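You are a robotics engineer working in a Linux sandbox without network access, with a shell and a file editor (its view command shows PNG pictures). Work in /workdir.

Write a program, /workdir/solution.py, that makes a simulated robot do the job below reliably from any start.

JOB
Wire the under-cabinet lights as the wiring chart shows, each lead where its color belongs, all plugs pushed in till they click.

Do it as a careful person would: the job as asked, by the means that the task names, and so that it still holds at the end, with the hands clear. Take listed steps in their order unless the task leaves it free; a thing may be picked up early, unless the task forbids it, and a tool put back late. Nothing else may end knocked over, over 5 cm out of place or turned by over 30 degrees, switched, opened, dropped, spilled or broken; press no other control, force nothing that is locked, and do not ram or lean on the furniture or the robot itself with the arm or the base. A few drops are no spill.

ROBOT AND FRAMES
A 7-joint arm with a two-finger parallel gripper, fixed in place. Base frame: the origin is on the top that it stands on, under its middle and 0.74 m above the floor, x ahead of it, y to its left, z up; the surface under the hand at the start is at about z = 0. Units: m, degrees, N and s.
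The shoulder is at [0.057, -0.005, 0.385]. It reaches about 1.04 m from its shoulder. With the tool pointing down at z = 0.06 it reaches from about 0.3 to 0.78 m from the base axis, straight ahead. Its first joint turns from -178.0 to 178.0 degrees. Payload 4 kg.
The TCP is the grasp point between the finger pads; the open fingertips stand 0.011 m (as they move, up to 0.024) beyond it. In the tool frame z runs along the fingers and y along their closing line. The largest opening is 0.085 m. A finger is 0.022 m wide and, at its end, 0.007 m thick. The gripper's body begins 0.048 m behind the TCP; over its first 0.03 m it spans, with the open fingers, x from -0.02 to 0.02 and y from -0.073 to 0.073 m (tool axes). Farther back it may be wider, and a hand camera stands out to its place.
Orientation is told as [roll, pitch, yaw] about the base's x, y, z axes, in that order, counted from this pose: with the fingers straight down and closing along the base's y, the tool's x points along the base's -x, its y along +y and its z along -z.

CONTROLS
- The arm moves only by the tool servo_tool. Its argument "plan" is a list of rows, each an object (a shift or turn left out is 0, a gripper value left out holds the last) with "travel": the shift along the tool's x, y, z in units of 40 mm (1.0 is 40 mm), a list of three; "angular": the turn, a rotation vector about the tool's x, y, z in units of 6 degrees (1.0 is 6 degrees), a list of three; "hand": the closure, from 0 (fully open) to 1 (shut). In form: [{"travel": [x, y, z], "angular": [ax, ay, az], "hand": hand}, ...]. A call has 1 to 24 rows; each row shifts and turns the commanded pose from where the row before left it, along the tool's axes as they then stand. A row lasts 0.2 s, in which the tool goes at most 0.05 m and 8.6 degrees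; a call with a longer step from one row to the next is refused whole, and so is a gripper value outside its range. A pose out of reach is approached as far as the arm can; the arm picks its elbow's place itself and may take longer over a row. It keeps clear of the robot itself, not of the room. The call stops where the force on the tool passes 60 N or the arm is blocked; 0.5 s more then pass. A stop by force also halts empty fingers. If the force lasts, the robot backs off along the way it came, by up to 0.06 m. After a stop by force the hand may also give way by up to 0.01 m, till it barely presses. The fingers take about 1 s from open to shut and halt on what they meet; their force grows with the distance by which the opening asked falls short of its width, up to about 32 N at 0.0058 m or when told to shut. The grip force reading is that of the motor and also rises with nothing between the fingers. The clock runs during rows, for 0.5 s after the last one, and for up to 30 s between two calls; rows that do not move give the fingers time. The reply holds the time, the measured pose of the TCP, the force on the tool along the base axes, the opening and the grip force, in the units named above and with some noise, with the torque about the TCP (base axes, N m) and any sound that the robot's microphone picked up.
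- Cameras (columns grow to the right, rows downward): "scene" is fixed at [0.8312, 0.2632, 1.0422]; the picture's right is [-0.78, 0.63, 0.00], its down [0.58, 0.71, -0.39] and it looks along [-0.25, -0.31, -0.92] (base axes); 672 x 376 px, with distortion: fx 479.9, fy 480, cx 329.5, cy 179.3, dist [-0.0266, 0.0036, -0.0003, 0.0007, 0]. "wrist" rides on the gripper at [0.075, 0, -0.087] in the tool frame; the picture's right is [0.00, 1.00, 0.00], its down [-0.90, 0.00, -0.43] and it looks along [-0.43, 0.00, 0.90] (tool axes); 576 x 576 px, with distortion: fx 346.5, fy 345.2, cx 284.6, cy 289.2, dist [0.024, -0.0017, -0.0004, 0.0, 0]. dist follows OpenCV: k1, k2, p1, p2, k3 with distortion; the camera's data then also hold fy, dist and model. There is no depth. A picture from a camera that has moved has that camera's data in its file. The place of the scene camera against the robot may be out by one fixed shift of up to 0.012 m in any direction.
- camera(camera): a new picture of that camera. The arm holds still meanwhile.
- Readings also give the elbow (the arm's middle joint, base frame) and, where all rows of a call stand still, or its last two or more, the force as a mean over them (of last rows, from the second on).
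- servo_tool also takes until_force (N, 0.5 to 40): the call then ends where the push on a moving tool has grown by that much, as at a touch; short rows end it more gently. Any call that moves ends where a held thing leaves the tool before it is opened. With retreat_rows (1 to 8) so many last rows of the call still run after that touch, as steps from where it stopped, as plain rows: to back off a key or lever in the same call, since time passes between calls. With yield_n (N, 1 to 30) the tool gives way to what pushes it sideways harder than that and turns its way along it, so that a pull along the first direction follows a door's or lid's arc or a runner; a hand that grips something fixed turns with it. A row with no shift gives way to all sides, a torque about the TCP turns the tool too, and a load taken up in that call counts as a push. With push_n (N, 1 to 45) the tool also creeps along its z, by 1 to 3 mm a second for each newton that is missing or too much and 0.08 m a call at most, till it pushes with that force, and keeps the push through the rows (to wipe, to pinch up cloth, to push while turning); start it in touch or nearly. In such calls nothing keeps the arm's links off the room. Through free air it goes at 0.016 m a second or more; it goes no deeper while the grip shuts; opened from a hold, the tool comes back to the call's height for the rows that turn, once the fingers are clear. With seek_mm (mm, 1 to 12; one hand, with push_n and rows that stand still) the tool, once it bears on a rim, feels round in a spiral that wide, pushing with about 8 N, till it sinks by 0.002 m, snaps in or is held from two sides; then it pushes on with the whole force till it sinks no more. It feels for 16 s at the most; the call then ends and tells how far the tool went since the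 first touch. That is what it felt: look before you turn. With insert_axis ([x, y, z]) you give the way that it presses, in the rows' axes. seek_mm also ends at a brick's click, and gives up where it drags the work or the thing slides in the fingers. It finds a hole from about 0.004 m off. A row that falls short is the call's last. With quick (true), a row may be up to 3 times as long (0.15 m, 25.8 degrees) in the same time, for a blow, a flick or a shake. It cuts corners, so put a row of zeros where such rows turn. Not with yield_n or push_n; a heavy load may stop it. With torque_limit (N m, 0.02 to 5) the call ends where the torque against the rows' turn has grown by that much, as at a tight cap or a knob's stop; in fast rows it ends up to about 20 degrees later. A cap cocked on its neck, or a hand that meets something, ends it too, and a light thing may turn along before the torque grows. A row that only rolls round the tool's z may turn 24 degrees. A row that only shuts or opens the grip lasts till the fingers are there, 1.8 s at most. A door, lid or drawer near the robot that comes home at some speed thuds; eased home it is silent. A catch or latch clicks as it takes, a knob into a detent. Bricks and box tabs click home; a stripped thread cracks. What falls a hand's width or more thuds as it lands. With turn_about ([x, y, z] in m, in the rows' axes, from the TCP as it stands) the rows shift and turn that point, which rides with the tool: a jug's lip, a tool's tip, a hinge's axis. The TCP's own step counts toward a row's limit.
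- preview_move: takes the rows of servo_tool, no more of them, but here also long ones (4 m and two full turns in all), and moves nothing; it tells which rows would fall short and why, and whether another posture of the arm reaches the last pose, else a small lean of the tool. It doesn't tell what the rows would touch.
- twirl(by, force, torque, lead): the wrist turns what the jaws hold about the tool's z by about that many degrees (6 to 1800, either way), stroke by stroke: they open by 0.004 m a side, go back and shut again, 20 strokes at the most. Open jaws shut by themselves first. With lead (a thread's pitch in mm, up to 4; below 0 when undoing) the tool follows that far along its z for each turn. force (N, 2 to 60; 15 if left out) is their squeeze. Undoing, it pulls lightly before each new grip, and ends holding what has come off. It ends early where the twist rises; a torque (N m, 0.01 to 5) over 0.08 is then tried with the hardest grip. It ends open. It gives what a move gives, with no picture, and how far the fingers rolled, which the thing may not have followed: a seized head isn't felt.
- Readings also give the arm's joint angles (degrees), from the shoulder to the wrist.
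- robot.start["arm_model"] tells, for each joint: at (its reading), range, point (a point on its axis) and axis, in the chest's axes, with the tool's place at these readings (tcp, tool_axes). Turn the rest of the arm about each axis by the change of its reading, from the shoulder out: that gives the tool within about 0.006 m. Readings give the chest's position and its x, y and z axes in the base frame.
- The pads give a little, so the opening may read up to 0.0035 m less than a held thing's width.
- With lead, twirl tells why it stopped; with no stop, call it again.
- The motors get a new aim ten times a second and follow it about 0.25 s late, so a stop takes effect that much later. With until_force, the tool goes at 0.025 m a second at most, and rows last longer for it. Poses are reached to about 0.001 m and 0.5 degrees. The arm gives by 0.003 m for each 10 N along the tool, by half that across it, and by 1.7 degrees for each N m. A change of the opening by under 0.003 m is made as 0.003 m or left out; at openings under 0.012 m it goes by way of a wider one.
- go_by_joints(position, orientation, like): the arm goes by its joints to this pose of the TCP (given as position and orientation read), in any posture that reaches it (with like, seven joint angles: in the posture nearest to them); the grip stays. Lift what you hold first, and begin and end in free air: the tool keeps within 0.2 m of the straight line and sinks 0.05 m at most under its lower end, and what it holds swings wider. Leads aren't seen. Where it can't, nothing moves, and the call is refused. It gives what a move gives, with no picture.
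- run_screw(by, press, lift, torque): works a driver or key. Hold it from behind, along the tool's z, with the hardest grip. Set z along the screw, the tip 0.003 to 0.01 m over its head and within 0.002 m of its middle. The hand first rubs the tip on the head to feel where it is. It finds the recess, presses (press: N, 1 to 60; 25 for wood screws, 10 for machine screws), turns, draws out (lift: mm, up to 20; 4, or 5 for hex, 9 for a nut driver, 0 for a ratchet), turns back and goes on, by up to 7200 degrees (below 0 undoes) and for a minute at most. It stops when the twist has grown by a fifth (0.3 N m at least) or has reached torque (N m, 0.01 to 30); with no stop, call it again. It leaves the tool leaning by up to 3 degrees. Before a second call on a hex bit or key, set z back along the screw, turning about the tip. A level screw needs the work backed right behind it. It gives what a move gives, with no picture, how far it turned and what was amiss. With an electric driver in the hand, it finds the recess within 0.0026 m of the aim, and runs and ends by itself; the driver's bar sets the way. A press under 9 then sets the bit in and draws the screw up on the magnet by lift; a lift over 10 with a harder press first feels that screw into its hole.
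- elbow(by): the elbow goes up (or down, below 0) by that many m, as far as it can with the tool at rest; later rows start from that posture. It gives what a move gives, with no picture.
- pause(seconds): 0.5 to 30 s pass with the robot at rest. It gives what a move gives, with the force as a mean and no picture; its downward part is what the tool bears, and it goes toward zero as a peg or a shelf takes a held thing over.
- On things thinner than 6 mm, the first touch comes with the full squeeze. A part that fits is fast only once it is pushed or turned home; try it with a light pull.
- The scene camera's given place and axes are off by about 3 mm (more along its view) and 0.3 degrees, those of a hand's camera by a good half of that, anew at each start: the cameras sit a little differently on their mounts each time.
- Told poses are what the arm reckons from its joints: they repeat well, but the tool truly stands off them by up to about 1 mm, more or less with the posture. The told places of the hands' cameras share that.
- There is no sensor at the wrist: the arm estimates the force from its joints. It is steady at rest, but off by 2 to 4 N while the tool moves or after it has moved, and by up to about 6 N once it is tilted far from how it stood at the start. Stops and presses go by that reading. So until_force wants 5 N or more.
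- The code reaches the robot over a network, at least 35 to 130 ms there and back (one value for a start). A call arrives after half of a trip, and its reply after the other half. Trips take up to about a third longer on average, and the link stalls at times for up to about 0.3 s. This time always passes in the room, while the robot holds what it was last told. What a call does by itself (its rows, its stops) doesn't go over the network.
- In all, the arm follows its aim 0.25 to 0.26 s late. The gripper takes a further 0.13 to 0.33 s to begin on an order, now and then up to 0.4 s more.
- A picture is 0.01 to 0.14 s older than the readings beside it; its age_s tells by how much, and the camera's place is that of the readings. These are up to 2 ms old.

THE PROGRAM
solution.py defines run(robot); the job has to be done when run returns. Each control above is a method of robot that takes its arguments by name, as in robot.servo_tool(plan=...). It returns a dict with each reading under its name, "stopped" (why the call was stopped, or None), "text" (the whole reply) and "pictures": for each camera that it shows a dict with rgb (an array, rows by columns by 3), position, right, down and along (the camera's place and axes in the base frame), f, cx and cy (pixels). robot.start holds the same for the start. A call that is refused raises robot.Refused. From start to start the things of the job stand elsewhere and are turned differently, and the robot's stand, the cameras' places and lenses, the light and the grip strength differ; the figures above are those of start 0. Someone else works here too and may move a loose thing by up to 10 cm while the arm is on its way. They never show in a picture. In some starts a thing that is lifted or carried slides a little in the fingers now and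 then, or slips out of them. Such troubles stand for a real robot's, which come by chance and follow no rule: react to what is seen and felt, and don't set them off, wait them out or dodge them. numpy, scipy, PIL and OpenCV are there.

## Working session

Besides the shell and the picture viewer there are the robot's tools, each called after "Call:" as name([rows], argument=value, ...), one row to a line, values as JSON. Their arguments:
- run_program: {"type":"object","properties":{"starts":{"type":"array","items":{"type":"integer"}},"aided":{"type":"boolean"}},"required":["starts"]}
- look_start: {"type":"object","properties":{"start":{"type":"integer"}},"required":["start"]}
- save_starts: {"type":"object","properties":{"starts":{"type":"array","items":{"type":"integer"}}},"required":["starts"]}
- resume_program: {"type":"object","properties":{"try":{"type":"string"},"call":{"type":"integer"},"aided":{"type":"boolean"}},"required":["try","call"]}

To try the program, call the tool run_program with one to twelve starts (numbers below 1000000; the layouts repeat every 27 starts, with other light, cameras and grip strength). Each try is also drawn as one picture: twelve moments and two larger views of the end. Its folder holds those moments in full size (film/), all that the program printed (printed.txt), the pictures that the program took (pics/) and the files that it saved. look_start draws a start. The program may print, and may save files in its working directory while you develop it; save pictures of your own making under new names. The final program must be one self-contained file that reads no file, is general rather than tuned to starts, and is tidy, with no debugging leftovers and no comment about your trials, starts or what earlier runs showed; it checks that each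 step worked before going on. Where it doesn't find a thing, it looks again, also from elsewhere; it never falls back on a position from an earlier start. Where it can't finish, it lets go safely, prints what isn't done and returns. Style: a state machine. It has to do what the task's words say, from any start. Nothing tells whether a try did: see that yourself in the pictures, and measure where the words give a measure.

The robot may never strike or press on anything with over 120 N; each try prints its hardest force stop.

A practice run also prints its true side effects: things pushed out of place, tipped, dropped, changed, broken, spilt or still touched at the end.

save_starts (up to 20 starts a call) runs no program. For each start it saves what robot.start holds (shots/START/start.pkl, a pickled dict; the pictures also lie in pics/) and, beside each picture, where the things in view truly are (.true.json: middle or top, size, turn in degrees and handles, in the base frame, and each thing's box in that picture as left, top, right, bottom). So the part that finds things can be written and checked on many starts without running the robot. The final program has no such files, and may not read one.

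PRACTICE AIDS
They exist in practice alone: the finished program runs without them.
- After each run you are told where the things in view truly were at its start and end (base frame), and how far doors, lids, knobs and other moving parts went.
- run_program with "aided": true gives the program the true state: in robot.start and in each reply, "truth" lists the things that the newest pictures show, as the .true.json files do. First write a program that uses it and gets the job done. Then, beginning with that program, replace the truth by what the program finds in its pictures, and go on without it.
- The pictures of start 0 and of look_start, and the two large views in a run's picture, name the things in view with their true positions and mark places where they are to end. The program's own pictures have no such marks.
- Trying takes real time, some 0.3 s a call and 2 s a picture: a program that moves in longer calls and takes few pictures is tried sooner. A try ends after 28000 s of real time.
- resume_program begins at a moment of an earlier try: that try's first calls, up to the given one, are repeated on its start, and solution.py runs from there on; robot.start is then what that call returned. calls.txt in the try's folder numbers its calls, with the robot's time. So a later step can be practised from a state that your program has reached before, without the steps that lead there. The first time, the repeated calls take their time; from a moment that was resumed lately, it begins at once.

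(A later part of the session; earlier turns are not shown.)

Call:
run_program(starts=[100,101,102,103,104,106,108,109,110,111,112,113])

```text
start 100: the program ran to its end; ended at 678 s after 309 calls; force stops 0; side effects: none; picture: runs/031_start100/film.png
truly, at the start (base frame, m): black lead middle [0.402, -0.039, 0.003]; black plug middle [0.306, -0.175, 0.007], turned 126.0 degrees; black plug middle [0.499, 0.096, 0.007], turned 20.0 degrees; blue lead middle [0.397, -0.139, 0.003]; blue plug middle [0.267, -0.246, 0.007], turned 90.0 degrees; blue plug middle [0.528, -0.031, 0.007], turned 81.0 degrees; red lead middle [0.549, -0.152, 0.003]; red plug middle [0.44, -0.277, 0.007], turned 109.0 degrees; red plug middle [0.658, -0.026, 0.007], turned 119.0 degrees; yellow lead middle [0.618, 0.147, 0.003]; yellow plug middle [0.503, 0.026, 0.007], turned -22.0 degrees; yellow plug middle [0.732, 0.268, 0.007], turned -24.0 degrees; yellow lead middle [0.729, 0.227, 0.003]; yellow plug middle [0.622, 0.099, 0.007], turned -16.0 degrees; yellow plug middle [0.836, 0.355, 0.007], turned -20.0 degrees; yellow lead middle [0.753, 0.142, 0.003]
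truly, at the end (base frame, m): black lead middle [0.394, -0.132, 0.017]; black plug middle [0.377, -0.031, 0.032], turned -56.0 degrees; black plug middle [0.282, -0.126, 0.033], turned 57.0 degrees; blue lead middle [0.436, -0.094, 0.016]; blue plug middle [0.33, -0.075, 0.032], turned -90.0 degrees; blue plug middle [0.404, -0.001, 0.032], turned -133.0 degrees; red lead middle [0.553, 0.03, 0.02]; red plug middle [0.547, 0.139, 0.032], turned -36.0 degrees; red plug middle [0.434, 0.026, 0.033], turned 139.0 degrees; yellow lead middle [0.7, 0.171, 0.016]; yellow plug middle [0.688, 0.28, 0.032], turned -17.0 degrees; yellow plug middle [0.603, 0.196, 0.032], turned -154.0 degrees; yellow lead middle [0.747, 0.229, 0.017]; yellow plug middle [0.759, 0.351, 0.032], turned 41.0 degrees; yellow plug middle [0.632, 0.224, 0.033], turned -159.0 degrees; yellow lead middle [0.587, 0.058, 0.016]
seated 12 calls 309 t 677.5 mishaps 0 seeks 0 refused 0 pops 0 {}

start 101: the program ran to its end; ended at 730 s after 344 calls; force stops 0; side effects: none; picture: runs/031_start101/film.png
truly, at the start (base frame, m): black lead middle [0.347, -0.081, 0.003]; black plug middle [0.239, -0.208, 0.007], turned 116.0 degrees; black plug middle [0.455, 0.046, 0.007], turned 109.0 degrees; blue lead middle [0.387, -0.158, 0.003]; blue plug middle [0.262, -0.271, 0.007], turned 93.0 degrees; blue plug middle [0.513, -0.044, 0.007], turned 84.0 degrees; red lead middle [0.401, -0.217, 0.003]; red plug middle [0.289, -0.34, 0.007], turned 107.0 degrees; red plug middle [0.513, -0.093, 0.007], turned 118.0 degrees; yellow lead middle [0.713, 0.097, 0.003]; yellow plug middle [0.57, 0.012, 0.007], turned -37.0 degrees; yellow plug middle [0.856, 0.183, 0.007], turned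 -40.0 degrees; yellow lead middle [0.673, 0.251, 0.003]; yellow plug middle [0.551, 0.138, 0.007], turned -23.0 degrees; yellow plug middle [0.796, 0.365, 0.007], turned -28.0 degrees; yellow lead middle [0.714, 0.174, 0.003]
truly, at the end (base frame, m): black lead middle [0.394, -0.132, 0.017]; black plug middle [0.377, -0.031, 0.033], turned -110.0 degrees; black plug middle [0.282, -0.126, 0.033], turned 55.0 degrees; blue lead middle [0.436, -0.094, 0.016]; blue plug middle [0.33, -0.075, 0.032], turned -100.0 degrees; blue plug middle [0.404, -0.001, 0.032], turned -55.0 degrees; red lead middle [0.553, 0.029, 0.019]; red plug middle [0.434, 0.026, 0.033], turned -49.0 degrees; red plug middle [0.547, 0.139, 0.031], turned -53.0 degrees; yellow lead middle [0.587, 0.058, 0.016]; yellow plug middle [0.575, 0.167, 0.032], turned -3.0 degrees; yellow plug middle [0.49, 0.082, 0.032], turned 141.0 degrees; yellow lead middle [0.698, 0.17, 0.016]; yellow plug middle [0.688, 0.28, 0.032], turned -24.0 degrees; yellow plug middle [0.603, 0.196, 0.032], turned -77.0 degrees; yellow lead middle [0.747, 0.229, 0.017]
seated 12 calls 344 t 730.1 mishaps 0 seeks 0 refused 0 pops 0 {'inspect>take_survey': 2, 'choose>tow': 1}

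start 102: the program ran to its end; ended at 760 s after 348 calls; force stops 0; side effects: none; picture: runs/031_start102/film.png
truly, at the start (base frame, m): black lead middle [0.309, -0.122, 0.003]; black plug middle [0.189, -0.238, 0.007], turned 110.0 degrees; black plug middle [0.429, -0.007, 0.007], turned 103.0 degrees; blue lead middle [0.367, -0.165, 0.003]; blue plug middle [0.243, -0.28, 0.007], turned 94.0 degrees; blue plug middle [0.49, -0.049, 0.007], turned 85.0 degrees; red lead middle [0.476, -0.15, 0.003]; red plug middle [0.355, -0.265, 0.007], turned 103.0 degrees; red plug middle [0.596, -0.034, 0.007], turned 114.0 degrees; yellow lead middle [0.684, 0.273, 0.003]; yellow plug middle [0.561, 0.16, 0.007], turned -99.0 degrees; yellow plug middle [0.806, 0.387, 0.007], turned -43.0 degrees; yellow lead middle [0.595, 0.171, 0.004]; yellow plug middle [0.476, 0.054, 0.007], turned -66.0 degrees; yellow plug middle [0.717, 0.284, 0.007], turned 41.0 degrees; yellow lead middle [0.759, 0.037, 0.003]
truly, at the end (base frame, m): black lead middle [0.394, -0.133, 0.017]; black plug middle [0.377, -0.031, 0.033], turned -110.0 degrees; black plug middle [0.282, -0.126, 0.033], turned 59.0 degrees; blue lead middle [0.436, -0.094, 0.016]; blue plug middle [0.404, -0.001, 0.032], turned -42.0 degrees; blue plug middle [0.33, -0.075, 0.032], turned 148.0 degrees; red lead middle [0.552, 0.03, 0.017]; red plug middle [0.434, 0.026, 0.033], turned -40.0 degrees; red plug middle [0.547, 0.139, 0.032], turned 152.0 degrees; yellow lead middle [0.701, 0.172, 0.016]; yellow plug middle [0.688, 0.28, 0.033], turned -22.0 degrees; yellow plug middle [0.603, 0.196, 0.031], turned -104.0 degrees; yellow lead middle [0.746, 0.229, 0.016]; yellow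 plug middle [0.632, 0.224, 0.032], turned -36.0 degrees; yellow plug middle [0.759, 0.351, 0.032], turned -137.0 degrees; yellow lead middle [0.587, 0.058, 0.017]
seated 12 calls 348 t 759.5 mishaps 0 seeks 0 refused 0 pops 0 {'inspect>take_survey': 2, 'choose>tow': 1}

start 103: the program ran to its end; ended at 666 s after 311 calls; force stops 0; side effects: none; picture: runs/031_start103/film.png
truly, at the start (base frame, m): black lead middle [0.708, -0.236, 0.003]; black plug middle [0.831, -0.349, 0.007], turned -156.0 degrees; black plug middle [0.586, -0.123, 0.007], turned -163.0 degrees; blue lead middle [0.66, -0.15, 0.003]; blue plug middle [0.784, -0.265, 0.007], turned -173.0 degrees; blue plug middle [0.535, -0.036, 0.007], turned 177.0 degrees; red lead middle [0.766, -0.163, 0.003]; red plug middle [0.871, -0.293, 0.007], turned -171.0 degrees; red plug middle [0.661, -0.034, 0.007], turned -161.0 degrees; yellow lead middle [0.314, 0.127, 0.003]; yellow plug middle [0.413, -0.007, 0.007], turned 58.0 degrees; yellow plug middle [0.214, 0.261, 0.007], turned 56.0 degrees; yellow lead middle [0.476, 0.198, 0.005]; yellow plug middle [0.592, 0.075, 0.007], turned -5.0 degrees; yellow plug middle [0.377, 0.33, 0.007], turned 128.0 degrees; yellow lead middle [0.569, 0.171, 0.003]
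truly, at the end (base frame, m): black lead middle [0.698, -0.171, 0.016]; black plug middle [0.596, -0.188, 0.032], turned 0.0 degrees; black plug middle [0.692, -0.284, 0.032], turned 64.0 degrees; blue lead middle [0.662, -0.131, 0.018]; blue plug middle [0.566, -0.162, 0.032], turned -10.0 degrees; blue plug middle [0.641, -0.236, 0.032], turned 178.0 degrees; red lead middle [0.535, -0.014, 0.016]; red plug middle [0.54, -0.132, 0.032], turned 106.0 degrees; red plug middle [0.427, -0.019, 0.032], turned -156.0 degrees; yellow lead middle [0.394, 0.134, 0.016]; yellow plug middle [0.285, 0.123, 0.032], turned 127.0 degrees; yellow plug middle [0.37, 0.038, 0.032], turned -129.0 degrees; yellow lead middle [0.507, 0.024, 0.017]; yellow plug middle [0.483, -0.075, 0.032], turned -36.0 degrees; yellow plug middle [0.398, 0.01, 0.032], turned 156.0 degrees; yellow lead middle [0.338, 0.18, 0.021]
seated 12 calls 311 t 666.3 mishaps 0 seeks 0 refused 0 pops 0 {}

start 104: the program ran to its end; ended at 673 s after 311 calls; force stops 0; side effects: none; picture: runs/031_start104/film.png
truly, at the start (base frame, m): black lead middle [0.577, -0.141, 0.003]; black plug middle [0.707, -0.245, 0.007], turned -152.0 degrees; black plug middle [0.447, -0.037, 0.007], turned -159.0 degrees; blue lead middle [0.655, -0.129, 0.003]; blue plug middle [0.774, -0.249, 0.007], turned -174.0 degrees; blue plug middle [0.536, -0.008, 0.007], turned 176.0 degrees; red lead middle [0.682, -0.074, 0.003]; red plug middle [0.805, -0.186, 0.007], turned -163.0 degrees; red plug middle [0.559, 0.038, 0.007], turned -152.0 degrees; yellow lead middle [0.269, 0.155, 0.003]; yellow plug middle [0.378, 0.029, 0.007], turned 63.0 degrees; yellow plug middle [0.159, 0.28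, 0.007], turned 60.0 degrees; yellow lead middle [0.518, 0.204, 0.003]; yellow plug middle [0.667, 0.131, 0.007], turned 70.0 degrees; yellow plug middle [0.364, 0.271, 0.007], turned 73.0 degrees; yellow lead middle [0.467, 0.26, 0.003]
truly, at the end (base frame, m): black lead middle [0.662, -0.136, 0.016]; black plug middle [0.656, -0.248, 0.032], turned 1.0 degrees; black plug middle [0.561, -0.153, 0.032], turned -142.0 degrees; blue lead middle [0.626, -0.095, 0.018]; blue plug middle [0.531, -0.126, 0.032], turned 43.0 degrees; blue plug middle [0.605, -0.201, 0.032], turned -170.0 degrees; red lead middle [0.5, 0.022, 0.019]; red plug middle [0.504, -0.097, 0.032], turned 113.0 degrees; red plug middle [0.391, 0.017, 0.032], turned -149.0 degrees; yellow lead middle [0.471, 0.056, 0.015]; yellow plug middle [0.448, -0.04, 0.032], turned 90.0 degrees; yellow plug middle [0.363, 0.045, 0.032], turned -43.0 degrees; yellow lead middle [0.36, 0.168, 0.017]; yellow plug middle [0.25, 0.158, 0.033], turned 61.0 degrees; yellow plug middle [0.335, 0.073, 0.032], turned -128.0 degrees; yellow lead middle [0.304, 0.216, 0.022]
seated 12 calls 311 t 672.6 mishaps 0 seeks 0 refused 0 pops 0 {}

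start 106: the program ran to its end; ended at 682 s after 315 calls; force stops 0; side effects: none; picture: runs/031_start106/film.png
truly, at the start (base frame, m): black lead middle [0.528, -0.071, 0.003]; black plug middle [0.662, -0.17, 0.007], turned -150.0 degrees; black plug middle [0.393, 0.027, 0.007], turned -157.0 degrees; blue lead middle [0.603, -0.187, 0.003]; blue plug middle [0.725, -0.303, 0.007], turned -173.0 degrees; blue plug middle [0.481, -0.07, 0.007], turned 178.0 degrees; red lead middle [0.638, -0.079, 0.003]; red plug middle [0.749, -0.203, 0.007], turned -168.0 degrees; red plug middle [0.527, 0.045, 0.007], turned -158.0 degrees; yellow lead middle [0.253, 0.236, 0.003]; yellow plug middle [0.364, 0.111, 0.007], turned 63.0 degrees; yellow plug middle [0.142, 0.36, 0.007], turned 61.0 degrees; yellow lead middle [0.45, 0.212, 0.003]; yellow plug middle [0.579, 0.106, 0.007], turned 62.0 degrees; yellow plug middle [0.321, 0.317, 0.007], turned 56.0 degrees; yellow lead middle [0.378, 0.32, 0.003]
truly, at the end (base frame, m): black lead middle [0.627, -0.1, 0.016]; black plug middle [0.621, -0.213, 0.032], turned -3.0 degrees; black plug middle [0.526, -0.118, 0.032], turned -76.0 degrees; blue lead middle [0.589, -0.059, 0.016]; blue plug middle [0.57, -0.165, 0.032], turned -19.0 degrees; blue plug middle [0.496, -0.091, 0.032], turned -89.0 degrees; red lead middle [0.464, 0.058, 0.02]; red plug middle [0.356, 0.052, 0.033], turned 115.0 degrees; red plug middle [0.469, -0.061, 0.032], turned -146.0 degrees; yellow lead middle [0.437, 0.091, 0.017]; yellow plug middle [0.328, 0.08, 0.033], turned 111.0 degrees; yellow plug middle [0.413, -0.005, 0.033], turned -125.0 degrees; yellow lead middle [0.324, 0.204, 0.016]; yellow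 plug middle [0.299, 0.109, 0.032], turned 120.0 degrees; yellow plug middle [0.215, 0.193, 0.033], turned -128.0 degrees; yellow lead middle [0.266, 0.251, 0.017]
seated 12 calls 315 t 682.4 mishaps 0 seeks 0 refused 0 pops 0 {}

start 108: the program ran to its end; ended at 678 s after 315 calls; force stops 0; side effects: none; picture: runs/031_start108/film.png
truly, at the start (base frame, m): black lead middle [0.592, -0.154, 0.003]; black plug middle [0.715, -0.265, 0.007], turned -156.0 degrees; black plug middle [0.468, -0.042, 0.007], turned -163.0 degrees; blue lead middle [0.651, -0.14, 0.003]; blue plug middle [0.778, -0.252, 0.007], turned -171.0 degrees; blue plug middle [0.525, -0.028, 0.007], turned -180.0 degrees; red lead middle [0.769, -0.143, 0.003]; red plug middle [0.873, -0.274, 0.007], turned -172.0 degrees; red plug middle [0.666, -0.012, 0.007], turned -161.0 degrees; yellow lead middle [0.319, 0.12, 0.003]; yellow plug middle [0.454, 0.023, 0.007], turned 78.0 degrees; yellow plug middle [0.184, 0.218, 0.007], turned 73.0 degrees; yellow lead middle [0.447, 0.236, 0.003]; yellow plug middle [0.573, 0.127, 0.007], turned 73.0 degrees; yellow plug middle [0.32, 0.344, 0.007], turned 69.0 degrees; yellow lead middle [0.402, 0.193, 0.003]
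truly, at the end (base frame, m): black lead middle [0.698, -0.171, 0.016]; black plug middle [0.692, -0.284, 0.032], turned -37.0 degrees; black plug middle [0.596, -0.188, 0.032], turned -145.0 degrees; blue lead middle [0.662, -0.131, 0.017]; blue plug middle [0.566, -0.162, 0.032], turned -92.0 degrees; blue plug middle [0.641, -0.236, 0.032], turned 175.0 degrees; red lead middle [0.537, -0.014, 0.018]; red plug middle [0.427, -0.019, 0.033], turned 40.0 degrees; red plug middle [0.54, -0.132, 0.033], turned -156.0 degrees; yellow lead middle [0.394, 0.133, 0.016]; yellow plug middle [0.37, 0.038, 0.032], turned 26.0 degrees; yellow plug middle [0.285, 0.123, 0.033], turned -56.0 degrees; yellow lead middle [0.339, 0.18, 0.021]; yellow plug middle [0.215, 0.193, 0.033], turned 24.0 degrees; yellow plug middle [0.342, 0.066, 0.032], turned -149.0 degrees; yellow lead middle [0.508, 0.02, 0.016]
seated 12 calls 315 t 677.9 mishaps 0 seeks 0 refused 0 pops 0 {'insert>level': 1, 'level>release': 1}

start 109: the program ran to its end; ended at 677 s after 316 calls; force stops 0; side effects: none; picture: runs/031_start109/film.png
truly, at the start (base frame, m): black lead middle [0.358, -0.114, 0.004]; black plug middle [0.246, -0.236, 0.007], turned 83.0 degrees; black plug middle [0.478, 0.003, 0.007], turned -68.0 degrees; blue lead middle [0.319, -0.133, 0.003]; blue plug middle [0.182, -0.223, 0.007], turned 74.0 degrees; blue plug middle [0.475, -0.072, 0.007], turned 55.0 degrees; red lead middle [0.466, -0.104, 0.003]; red plug middle [0.361, -0.233, 0.007], turned 112.0 degrees; red plug middle [0.563, 0.03, 0.007], turned 117.0 degrees; yellow lead middle [0.661, 0.207, 0.003]; yellow plug middle [0.547, 0.086, 0.007], turned -21.0 degrees; yellow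 plug middle [0.775, 0.329, 0.007], turned -24.0 degrees; yellow lead middle [0.723, 0.064, 0.004]; yellow plug middle [0.579, -0.019, 0.007], turned -51.0 degrees; yellow plug middle [0.871, 0.138, 0.007], turned 22.0 degrees; yellow lead middle [0.817, 0.143, 0.003]
truly, at the end (base frame, m): black lead middle [0.395, -0.132, 0.019]; black plug middle [0.377, -0.031, 0.033], turned -36.0 degrees; black plug middle [0.282, -0.126, 0.032], turned 44.0 degrees; blue lead middle [0.435, -0.095, 0.015]; blue plug middle [0.33, -0.075, 0.032], turned -177.0 degrees; blue plug middle [0.404, -0.001, 0.032], turned -131.0 degrees; red lead middle [0.552, 0.03, 0.016]; red plug middle [0.434, 0.026, 0.033], turned -58.0 degrees; red plug middle [0.547, 0.139, 0.032], turned -162.0 degrees; yellow lead middle [0.7, 0.171, 0.016]; yellow plug middle [0.688, 0.28, 0.032], turned 128.0 degrees; yellow plug middle [0.603, 0.195, 0.033], turned 145.0 degrees; yellow lead middle [0.585, 0.057, 0.017]; yellow plug middle [0.49, 0.082, 0.033], turned -36.0 degrees; yellow plug middle [0.575, 0.167, 0.033], turned 138.0 degrees; yellow lead middle [0.747, 0.229, 0.015]
seated 12 calls 316 t 677.3 mishaps 0 seeks 0 refused 0 pops 0 {}

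start 110: the program ran to its end; ended at 700 s after 327 calls; force stops 0; side effects: none; picture: runs/031_start110/film.png
truly, at the start (base frame, m): black lead middle [0.364, -0.089, 0.003]; black plug middle [0.248, -0.202, 0.011], turned -73.0 degrees; black plug middle [0.502, 0.004, 0.007], turned 117.0 degrees; blue lead middle [0.334, -0.144, 0.007]; blue plug middle [0.274, -0.303, 0.007], turned -12.0 degrees; blue plug middle [0.411, 0.007, 0.007], turned 148.0 degrees; red lead middle [0.308, -0.175, 0.005]; red plug middle [0.158, -0.252, 0.007], turned -57.0 degrees; red plug middle [0.461, -0.105, 0.007], turned 109.0 degrees; yellow lead middle [0.626, 0.201, 0.003]; yellow plug middle [0.501, 0.09, 0.007], turned -27.0 degrees; yellow plug middle [0.75, 0.311, 0.007], turned -29.0 degrees; yellow lead middle [0.737, 0.214, 0.003]; yellow plug middle [0.62, 0.095, 0.007], turned -20.0 degrees; yellow plug middle [0.853, 0.333, 0.007], turned -25.0 degrees; yellow lead middle [0.814, 0.059, 0.003]
truly, at the end (base frame, m): black lead middle [0.392, -0.128, 0.015]; black plug middle [0.282, -0.126, 0.033], turned -125.0 degrees; black plug middle [0.377, -0.031, 0.032], turned 153.0 degrees; blue lead middle [0.43, -0.102, 0.02]; blue plug middle [0.404, -0.001, 0.032], turned -135.0 degrees; blue plug middle [0.33, -0.075, 0.032], turned -135.0 degrees; red lead middle [0.549, 0.025, 0.019]; red plug middle [0.547, 0.139, 0.032], turned -135.0 degrees; red plug middle [0.434, 0.026, 0.032], turned -135.0 degrees; yellow lead middle [0.747, 0.23, 0.014]; yellow plug middle [0.632, 0.224, 0.032], turned -4.0 degrees; yellow plug middle [0.759, 0.351, 0.031], turned -131.0 degrees; yellow lead middle [0.586, 0.058, 0.017];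 yellow plug middle [0.575, 0.167, 0.032], turned -20.0 degrees; yellow plug middle [0.49, 0.082, 0.033], turned 140.0 degrees; yellow lead middle [0.701, 0.171, 0.017]
seated 12 calls 327 t 700.1 mishaps 0 seeks 0 refused 0 pops 0 {'inspect>take_survey': 1, 'insert>level': 1, 'level>release': 1}

start 111: the program ran to its end; ended at 791 s after 355 calls; force stops 0; side effects: none; picture: runs/031_start111/film.png
truly, at the start (base frame, m): black lead middle [0.569, -0.108, 0.003]; black plug middle [0.701, -0.21, 0.007], turned -151.0 degrees; black plug middle [0.437, -0.006, 0.007], turned -159.0 degrees; blue lead middle [0.624, -0.196, 0.003]; blue plug middle [0.752, -0.307, 0.007], turned -172.0 degrees; blue plug middle [0.496, -0.085, 0.007], turned 179.0 degrees; red lead middle [0.682, -0.002, 0.003]; red plug middle [0.756, -0.152, 0.007], turned 176.0 degrees; red plug middle [0.607, 0.147, 0.007], turned -173.0 degrees; yellow lead middle [0.27, 0.214, 0.004]; yellow plug middle [0.396, 0.112, 0.007], turned -162.0 degrees; yellow plug middle [0.125, 0.295, 0.007], turned -94.0 degrees; yellow lead middle [0.263, 0.224, 0.003]; yellow plug middle [0.332, 0.074, 0.007], turned 66.0 degrees; yellow plug middle [0.179, 0.369, 0.007], turned 56.0 degrees; yellow lead middle [0.415, 0.29, 0.003]
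truly, at the end (base frame, m): black lead middle [0.627, -0.101, 0.016]; black plug middle [0.621, -0.213, 0.032], turned 20.0 degrees; black plug middle [0.526, -0.118, 0.032], turned -156.0 degrees; blue lead middle [0.59, -0.06, 0.016]; blue plug middle [0.57, -0.165, 0.032], turned -35.0 degrees; blue plug middle [0.496, -0.091, 0.032], turned 129.0 degrees; red lead middle [0.466, 0.057, 0.019]; red plug middle [0.356, 0.052, 0.032], turned 120.0 degrees; red plug middle [0.469, -0.061, 0.032], turned -143.0 degrees; yellow lead middle [0.323, 0.205, 0.015]; yellow plug middle [0.215, 0.193, 0.032], turned -143.0 degrees; yellow plug middle [0.299, 0.108, 0.032], turned -41.0 degrees; yellow lead middle [0.438, 0.089, 0.016]; yellow plug middle [0.328, 0.08, 0.032], turned 125.0 degrees; yellow plug middle [0.413, -0.005, 0.033], turned -143.0 degrees; yellow lead middle [0.266, 0.251, 0.017]
seated 12 calls 355 t 790.8 mishaps 0 seeks 1 refused 0 pops 1 {'insert>level': 1, 'level>release': 2, 'insert>seek': 1, 'seek>level': 1, 'choose_second_end>take_survey': 1, 'choose_second_end>unplug': 1, 'unplug>lift': 1}

start 112: the program ran to its end; ended at 722 s after 328 calls; force stops 0; side effects: none; picture: runs/031_start112/film.png
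truly, at the start (base frame, m): black lead middle [0.696, -0.225, 0.003]; black plug middle [0.805, -0.352, 0.007], turned -163.0 degrees; black plug middle [0.588, -0.098, 0.007], turned -170.0 degrees; blue lead middle [0.684, -0.136, 0.003]; blue plug middle [0.806, -0.253, 0.007], turned -173.0 degrees; blue plug middle [0.563, -0.018, 0.007], turned 178.0 degrees; red lead middle [0.735, -0.037, 0.003]; red plug middle [0.857, -0.151, 0.007], turned -163.0 degrees; red plug middle [0.613, 0.076, 0.007], turned -152.0 degrees; yellow lead middle [0.328, 0.141, 0.003]; yellow plug middle [0.455, 0.035, 0.007], turned 76.0 degrees; yellow plug middle [0.21, 0.255, 0.007], turned 106.0 degrees; yellow lead middle [0.381, 0.063, 0.004]; yellow plug middle [0.48, -0.07, 0.007], turned 63.0 degrees; yellow plug middle [0.309, 0.21, 0.007], turned 108.0 degrees; yellow lead middle [0.406, 0.242, 0.003]
truly, at the end (base frame, m): black lead middle [0.698, -0.172, 0.016]; black plug middle [0.596, -0.188, 0.033], turned 27.0 degrees; black plug middle [0.692, -0.284, 0.032], turned 146.0 degrees; blue lead middle [0.662, -0.13, 0.018]; blue plug middle [0.567, -0.162, 0.032], turned 12.0 degrees; blue plug middle [0.641, -0.236, 0.032], turned 178.0 degrees; red lead middle [0.536, -0.013, 0.015]; red plug middle [0.427, -0.019, 0.032], turned 149.0 degrees; red plug middle [0.54, -0.132, 0.031], turned 61.0 degrees; yellow lead middle [0.338, 0.179, 0.02]; yellow plug middle [0.342, 0.066, 0.032], turned -56.0 degrees; yellow plug middle [0.215, 0.193, 0.033], turned -139.0 degrees; yellow lead middle [0.395, 0.133, 0.016]; yellow plug middle [0.285, 0.123, 0.033], turned 125.0 degrees; yellow plug middle [0.37, 0.038, 0.033], turned -126.0 degrees; yellow lead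 middle [0.509, 0.02, 0.016]
seated 12 calls 328 t 722.0 mishaps 0 seeks 0 refused 0 pops 0 {'choose_second_end>take_survey': 1}

start 113: the program ran to its end; ended at 771 s after 352 calls; force stops 0; side effects: none; picture: runs/031_start113/film.png
truly, at the start (base frame, m): black lead middle [0.331, -0.092, 0.004]; black plug middle [0.215, -0.209, 0.007], turned 136.0 degrees; black plug middle [0.439, 0.031, 0.007], turned 57.0 degrees; blue lead middle [0.431, -0.083, 0.003]; blue plug middle [0.321, -0.211, 0.007], turned 105.0 degrees; blue plug middle [0.541, 0.046, 0.007], turned 94.0 degrees; red lead middle [0.43, -0.02, 0.004]; red plug middle [0.333, -0.149, 0.007], turned 66.0 degrees; red plug middle [0.542, 0.1, 0.007], turned 140.0 degrees; yellow lead middle [0.712, 0.23, 0.003]; yellow plug middle [0.592, 0.114, 0.007], turned -24.0 degrees; yellow plug middle [0.832, 0.346, 0.007], turned -27.0 degrees; yellow lead middle [0.777, 0.082, 0.003]; yellow plug middle [0.652, -0.029, 0.007], turned -25.0 degrees; yellow plug middle [0.903, 0.192, 0.007], turned -29.0 degrees; yellow lead middle [0.683, 0.1, 0.003]
truly, at the end (base frame, m): black lead middle [0.394, -0.132, 0.016]; black plug middle [0.377, -0.031, 0.032], turned -34.0 degrees; black plug middle [0.282, -0.126, 0.033], turned 55.0 degrees; blue lead middle [0.435, -0.094, 0.016]; blue plug middle [0.404, -0.001, 0.032], turned 38.0 degrees; blue plug middle [0.33, -0.075, 0.032], turned 54.0 degrees; red lead middle [0.552, 0.03, 0.016]; red plug middle [0.547, 0.139, 0.032], turned 94.0 degrees; red plug middle [0.434, 0.026, 0.032], turned 126.0 degrees; yellow lead middle [0.746, 0.229, 0.015]; yellow plug middle [0.632, 0.224, 0.032], turned -2.0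 degrees; yellow plug middle [0.759, 0.351, 0.032], turned -134.0 degrees; yellow lead middle [0.585, 0.057, 0.016]; yellow plug middle [0.575, 0.167, 0.032], turned 54.0 degrees; yellow plug middle [0.49, 0.082, 0.032], turned -125.0 degrees; yellow lead middle [0.7, 0.172, 0.017]
seated 12 calls 352 t 771.2 mishaps 0 seeks 0 refused 0 pops 0 {'inspect>take_survey': 1, 'choose>tow': 2}
```

```bash
cd /workdir && ls && cat build.sh && ./build.sh final && wc -l solution.py && sed -n 1,330p solution.py
```

```text
build.sh
data
pics
runs
shots
solution.py
src
start0
tmp
#!/bin/bash
cd /workdir
cat src/[a-g]_*.py > solution.py
if [ "$1" != final ]; then cat tmp/dev.py $1 >> solution.py; fi
python -c "import ast;ast.parse(open('/workdir/solution.py').read())"
1638 solution.py
"""Wires the under-cabinet lights as the chart shows.

Black: driver OUT to dimmer IN.  Blue: sensor OUT to dimmer SENSOR.
Red: dimmer OUT to splitter IN.  Yellow: splitter 1, 2, 3 to puck 1, 2, 3.

The board frame has its origin on the table under the socket of puck 1, u along
the row of sockets toward puck 3, n out of the sockets and z up.  Lengths are in
metres and angles in degrees unless a name says otherwise.
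"""
import functools
import itertools
from collections import Counter, defaultdict
from dataclasses import dataclass

import cv2
import numpy as np
from scipy import ndimage
from scipy.optimize import least_squares
from scipy.spatial import KDTree
from scipy.spatial.transform import Rotation

# The kit: each socket's place along the board, and the chart's connections.
SOCKETS = {
    "driver OUT": -0.295, "sensor OUT": -0.225, "dimmer IN": -0.160,
    "dimmer SENSOR": -0.120, "dimmer OUT": -0.080, "puck 1": 0.0,
    "splitter IN": 0.080, "splitter 1": 0.120, "splitter 2": 0.160,
    "splitter 3": 0.200, "puck 2": 0.280, "puck 3": 0.380,
}
CHART = (
    ("black", "driver OUT", "dimmer IN"),
    ("blue", "sensor OUT", "dimmer SENSOR"),
    ("red", "dimmer OUT", "splitter IN"),
    ("yellow", "puck 1", "splitter 1"),
    ("yellow", "splitter 2", "puck 2"),
    ("yellow", "splitter 3", "puck 3"),
)
SOCKET_Z = 0.032
# Tops of the units: u from, u to, n from, n to, height, lightness, warmth.
UNIT_TOPS = (
    (-0.380, -0.270, -0.060, 0.0, 0.057, -1.0, 0.0),
    (-0.245, -0.205, -0.048, 0.0, 0.051, -0.3, -0.5),
    (-0.180, -0.060, -0.065, 0.0, 0.054, -0.2, 0.0),
    (-0.020, 0.020, -0.070, -0.028, 0.046, 0.4, 0.03),
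    (0.060, 0.220, -0.045, 0.0, 0.054, 0.4, 0.03),
    (0.260, 0.300, -0.070, -0.028, 0.046, 0.4, 0.03),
    (0.360, 0.400, -0.070, -0.028, 0.046, 0.4, 0.03),
)
BOARD_U, BOARD_N, BOARD_Z = (-0.400, 0.440), (-0.100, 0.005), 0.018
# What the hand must keep off: u from, u to, n from, n to, z from, z to.
SOLIDS = np.array([(*BOARD_U, *BOARD_N, -1.0, BOARD_Z)]
                  + [(*top[:4], 0.0, top[4]) for top in UNIT_TOPS]
                  + [(u - 0.013, u + 0.013, -0.028, 0.0, 0.0, 0.046)
                     for name, u in SOCKETS.items() if "puck" in name])
WORK_U, WORK_N = (-0.51, 0.51), (-0.03, 0.45)       # where leads are looked for

SEARCH_BEARINGS = (-50, 0, 50)                      # where the hand looks for the board
SURVEY = ((-0.20, 0.14), (0.19, 0.14))              # u, n under the camera
WIDE_SURVEY = ((-0.36, 0.14), (-0.15, 0.28), (0.0, 0.12), (0.15, 0.28), (0.33, 0.14))
CHECK_VIEWS = (-0.24, -0.08, 0.12, 0.32)
# Views of the holes: u, yaw against the board, slant, distance.
HOLE_VIEWS = ((-0.17, 25, 40, 0.20), (-0.12, -25, 30, 0.20), (0.06, 0, 45, 0.19),
              (0.16, 30, 35, 0.20), (0.29, -25, 40, 0.22))

# The leads.  Their colours are multiples of the table's own colour.
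TINTS = {"yellow": (1.30, 1.23, 0.47), "red": (1.01, 0.41, 0.46), "blue": (0.34, 0.61, 1.29)}
TINT_RANGES = {"yellow": (0.25, 0.85), "red": (0.15, 0.75), "blue": (0.30, 0.70)}
BODY_LENGTH, BODY_WIDTH = 0.026, 0.013
BOOT_LENGTH = 0.010
PIN_LENGTHS = {"black": 0.010, "blue": 0.014, "red": 0.010, "yellow": 0.010}
CABLE_LENGTH, CABLE_WIDTH = 0.297, 0.0042
HANGING_Z = 0.405                     # of the TCP when a held lead hangs clear of everything

# The hand, in its own axes.
FULL_OPENING = 0.085
CAMERA_SEAT = np.array([0.075, 0.0, -0.087])
CAMERA_TILT = 25.5
CLEAR_ROWS = 318                      # the hand camera's rows that the fingers never cover
FINGER_REACH = 0.0238                 # from the TCP to the tips of nearly shut fingers
# A finger's outline: distance from its tip, half its width, its thickness.
FINGER_PROFILE = np.array([(0.0, 0.011, 0.007), (0.008, 0.011, 0.011), (0.033, 0.011, 0.012),
                           (0.040, 0.020, 0.018), (0.044, 0.015, 0.030), (0.051, 0.015, 0.033),
                           (0.089, 0.020, 0.063)])
PINCH_OPENING, RELEASE_OPENING = 0.016, 0.024
NARROWEST_GRIP, FLAT_GRIP, WIDEST_GRIP = 0.0105, 0.0155, 0.0195      # openings with a plug held
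WRIST_REACH = (0.27, 0.705)           # from the shoulder to the wrist, clear of the elbow's ends
LOW_Z, FREE_Z = 0.09, 0.16             # heights of the TCP for short ways and for long ones
STILL = {"travel": [0.0, 0.0, 0.0]}
UP = np.array([0.0, 0.0, 1.0])
DOWNWARD = np.diag([-1.0, 1.0, -1.0])


def unit(v):
    return v / np.linalg.norm(v, axis=-1, keepdims=True)


def wrap(angle):
    return (angle + 180.0) % 360.0 - 180.0


def heading(v):
    return float(np.degrees(np.arctan2(v[1], v[0])))


def direction(yaw, rise=0.0):
    a, b = np.radians(yaw), np.radians(rise)
    return np.array([np.cos(a) * np.cos(b), np.sin(a) * np.cos(b), np.sin(b)])


def turn(axis, angle):
    return Rotation.from_euler(axis, angle, degrees=True).as_matrix()


# ---------------------------------------------------------------- pictures

class View:
    """A picture with its camera.  `mount` corrects the camera's seat: shift, turn."""

    def __init__(self, picture, mount=np.zeros(6)):
        self.rgb = picture["rgb"]
        told = np.array([picture["right"], picture["down"], picture["along"]], float)
        self.origin = np.asarray(picture["position"], float) + mount[:3] @ told
        self.axes = Rotation.from_rotvec(mount[3:]).as_matrix() @ told
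        self.focal = np.array([picture["f"], picture.get("fy", picture["f"])])
        self.middle = np.array([picture["cx"], picture["cy"]])
        self.dist = np.array(picture.get("dist", np.zeros(5)), float)

    def project(self, points):
        """Pixels of points; those that cannot be in the picture land far outside."""
        c = (np.asarray(points) - self.origin) @ self.axes.T
        depth = np.maximum(c[..., 2], 1e-3)
        x, y = c[..., 0] / depth, c[..., 1] / depth
        k1, k2, p1, p2 = self.dist[:4]
        r2 = x * x + y * y
        gain = 1 + r2 * (k1 + k2 * r2)
        flat = np.stack([x * gain + 2 * p1 * x * y + p2 * (r2 + 2 * x * x),
                         y * gain + p1 * (r2 + 2 * y * y) + 2 * p2 * x * y], -1)
        return np.where((r2 < 3)[..., None], flat * self.focal + self.middle, -1e3)

    def rays(self, pixels):
        matrix = np.array([[self.focal[0], 0, self.middle[0]],
                           [0, self.focal[1], self.middle[1]], [0, 0, 1]])
        flat = cv2.undistortPoints(np.asarray(pixels, float).reshape(-1, 1, 2), matrix, self.dist)
        return unit(np.c_[flat[:, 0], np.ones(len(flat))] @ self.axes)

    def on_level(self, pixels, z):
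        rays = self.rays(pixels)
        return self.origin + rays * ((z - self.origin[2]) / np.minimum(rays[:, 2], -1e-3))[:, None]

    def sample(self, image, points, outside=0.0):
        """Values of `image` where the points appear."""
        pixels = self.project(points).astype(np.float32)
        flat = pixels.reshape(-1, 2)
        padded = np.resize(flat, (-(-len(flat) // 1024), 1024, 2))
        values = cv2.remap(image, padded, None, cv2.INTER_LINEAR, borderValue=(outside,) * 4)
        values = values.reshape((-1,) + image.shape[2:])[:len(flat)]
        return values.reshape(pixels.shape[:-1] + image.shape[2:])


# ---------------------------------------------------------------- the board

@dataclass
class Board:
    x: float
    y: float
    yaw: float
    z: float = 0.0

    @property
    def along(self):
        return direction(self.yaw)

    @property
    def out(self):
        return direction(self.yaw - 90.0)

    @property
    def inward_yaw(self):
        return wrap(self.yaw + 90.0)

    def to_base(self, local):
        return np.asarray(local) @ np.array([self.along, self.out, UP]) + [self.x, self.y, self.z]

    def to_local(self, point):
        return (np.asarray(point) - [self.x, self.y, self.z]) @ np.array([self.along, self.out, UP]).T

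    def socket(self, name):
        return self.to_base([SOCKETS[name], 0.0, SOCKET_Z])


def board_pattern(step):
    """Points on the units and the wood round them, with the lightness and warmth due there."""
    points, looks = [], []
    for u0, u1, n0, n1, z, lightness, warmth in UNIT_TOPS:
        for u in np.linspace(u0 + 0.003, u1 - 0.003, int((u1 - u0) / step) + 2):
            for n in np.linspace(n0 + 0.003, n1 - 0.003, int((n1 - n0) / step) + 2):
                points.append((u, n, z))
                looks.append((lightness, warmth))
    wood = [(u, n, 0.0) for u in np.arange(-0.39, 0.43, 2 * step) for n in (0.025, 0.07, 0.12)]
    wood += [(u, -0.004, BOARD_Z) for u in (-0.045, 0.04, 0.24, 0.32, 0.34, 0.415) for _ in range(3)]
    return np.array(points + wood), np.array(looks + [(0.0, 0.22)] * len(wood))


def tone(rgb):
    """Lightness and warmth of each pixel."""
    rgb = cv2.GaussianBlur(rgb.astype(np.float32), (0, 0), 1.0) + 12.0
    return np.dstack([np.log(rgb.mean(2) / 160.0),
                      (rgb[..., 0] - rgb[..., 2]) / (rgb[..., 0] + rgb[..., 2])])


def board_scores(views, tones, poses, pattern):
    """How well each pose (x, y, yaw) explains the views, 1 at best."""
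    points, looks = pattern
    c, s = np.cos(np.radians(poses[:, 2:])), np.sin(np.radians(poses[:, 2:]))
    placed = np.stack([poses[:, :1] + points[:, 0] * c + points[:, 1] * s,
                       poses[:, 1:2] + points[:, 0] * s - points[:, 1] * c,
                       points[:, 2] + 0 * c], -1)
    seen = np.concatenate([v.sample(t, placed, np.nan) for v, t in zip(views, tones)], 1)
    due = np.tile(looks, (len(views), 1))
    valid = np.isfinite(seen)
    count = np.maximum(valid.sum(1, keepdims=True), 1)
    seen, due = np.where(valid, seen, 0.0), due * valid
    seen = (seen - seen.sum(1, keepdims=True) / count) * valid
    due = (due - due.sum(1, keepdims=True) / count) * valid
    match = (seen * due).sum(1) / np.sqrt((seen ** 2).sum(1) * (due ** 2).sum(1) + 0.05)
    return match.mean(1) * np.minimum(1.0, count[:, 0, 0] / (0.6 * len(points)))


def refine_board(views, tones, pose):
    pattern = board_pattern(0.008)
    steps = np.array(list(itertools.product((-1, 0, 1), repeat=3)))
    pose = np.array(pose, float)
    for size in (0.012, 0.012, 0.006, 0.006, 0.003, 0.003, 0.0015, 0.0015):
        poses = pose + steps * [size, size, size * 120]
        scores = board_scores(views, tones, poses, pattern)
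        pose = poses[scores.argmax()]
    return Board(*pose), float(scores.max())


def within_range(poses):
    """Which poses (x, y, yaw) have the whole row of sockets ahead of the robot and in its reach."""
    ways = np.c_[np.cos(np.radians(poses[:, 2])), np.sin(np.radians(poses[:, 2]))]
    places = poses[:, None, :2] + np.array(list(SOCKETS.values()))[:, None] * ways[:, None]
    distances = np.linalg.norm(places, axis=2)
    return (distances.min(1) > 0.12) & (distances.max(1) < 0.98) & (poses[:, 0] > -0.1)


def search_board(views, last_row=None):
    """The best pose of the board in some views, tried round everything blue, and its score."""
    tones, spots = [tone(view.rgb[:last_row]) for view in views], []
    for view, shades in zip(views, tones):
        rows, columns = np.nonzero(shades[..., 1] < -0.15)
        if len(rows):
            spots += list(view.on_level(np.c_[columns, rows], UNIT_TOPS[1][4])[:, :2])
    spots = np.unique(np.round(np.reshape(spots, (-1, 2)) / 0.02), axis=0) * 0.02
    pattern, found = board_pattern(0.03), []
    for yaw in np.arange(0.0, 360.0, 3.0):
        shift = Board(0.0, 0.0, yaw).to_base([SOCKETS["sensor OUT"], -0.025, 0.0])[:2]
        poses = np.c_[spots - shift, np.full(len(spots), yaw)]
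        poses = poses[within_range(poses)]
        if len(poses):
            scores = board_scores(views, tones, poses, pattern)
            found.append((scores.max(), tuple(poses[scores.argmax()])))
    refined = [refine_board(views, tones, pose) for _, pose in sorted(found)[-6:]]
    return max(refined, key=lambda option: option[1], default=(None, 0.0))


def find_hole(view, board, name, reach):
    """Pixel of a socket's dark hole within `reach` of where it is expected, or None."""
    step = 0.0004
    span = np.arange(-reach - 0.007, reach + 0.007, step)
    across, up = np.meshgrid(span, span)
    face = board.socket(name) + across[..., None] * board.along + up[..., None] * UP
    pixels = view.project(face)
    if pixels.min() < 0 or pixels[..., 0].max() > view.rgb.shape[1] or pixels[..., 1].max() > CLEAR_ROWS:
        return None
    patch = np.log(view.sample(view.rgb.max(2).astype(np.float32), face) + 10.0)
    radius = 0.0018 if "sensor" in name.lower() else 0.0028
    gap = np.hypot(*np.mgrid[-16:17, -16:17]) * step
    core, ring = gap < 0.8 * radius, (gap > radius + 0.0012) & (gap < 0.0064)
    inner = cv2.filter2D(patch, -1, core / core.sum())
    around = cv2.filter2D(patch, -1, ring / ring.sum())
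    spread = np.sqrt(np.maximum(cv2.filter2D(patch ** 2, -1, ring / ring.sum()) - around ** 2, 0))
    contrast = (around - inner - 1.5 * spread)[16:-16, 16:-16]
    if contrast.max() < 0.2:
        return None
    row, column = np.array(np.unravel_index(contrast.argmax(), contrast.shape)) + 16
    near = np.hypot(across - span[column], up - span[row]) < radius + 0.0012
    dark = np.clip(np.exp(around[row, column]) * 0.85 - np.exp(patch), 0, None) * near
    return view.project((face * dark[..., None]).sum((0, 1)) / dark.sum())


def fit_sockets(pictures, board, mount, reach):
    """Fits the board's pose and the camera's seat to the holes seen.  Also gives the holes that agree."""
    seen = []
    for index, picture in enumerate(pictures):
        for name in SOCKETS:
            pixel = find_hole(View(picture, mount), board, name, reach)
            if pixel is not None:
                seen.append((index, name, pixel))
    if len(seen) < 4:
        return board, mount, []

    def misses(x):
        trial, views = Board(*x[:4]), [View(p, x[4:]) for p in pictures]
        return np.array([views[i].project(trial.socket(name)) - pixel for i, name, pixel in seen])

    def residuals(x):
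        return np.r_[misses(x).ravel() / 0.5, x[3] / 0.001, x[4:7] / 0.002, x[7:] / 0.003]

    x = np.r_[board.x, board.y, board.yaw, board.z, mount]
    for softness in (8.0, 1.5):
        x = least_squares(residuals, x, loss="cauchy", f_scale=softness,
                          x_scale=[0.001, 0.001, 0.1] + [0.001] * 7).x
    agreeing = [name for (_, name, _), miss in zip(seen, misses(x)) if np.hypot(*miss) < 2.0]
    return Board(*x[:4]), x[4:], agreeing


# ---------------------------------------------------------------- the leads

class Look(View):
    """A hand camera picture, with how much of each pixel each lead colour covers."""

    def __init__(self, picture, mount, board):
        super().__init__(picture, mount)
        rgb = cv2.GaussianBlur(self.rgb.astype(np.float32), (0, 0), 0.7) + 1.0
        rows, columns = np.mgrid[4:CLEAR_ROWS:8, 4:rgb.shape[1]:8].reshape(2, -1)
        u, n, _ = board.to_local(self.on_level(np.c_[columns, rows], board.z)).T
        table = (n > 0.015) & (u > BOARD_U[0] - 0.1) & (u < BOARD_U[1])
        shown = rgb[rows, columns]
        tint = rgb / np.median(shown[table] if table.sum() > 50 else shown, 0)
```

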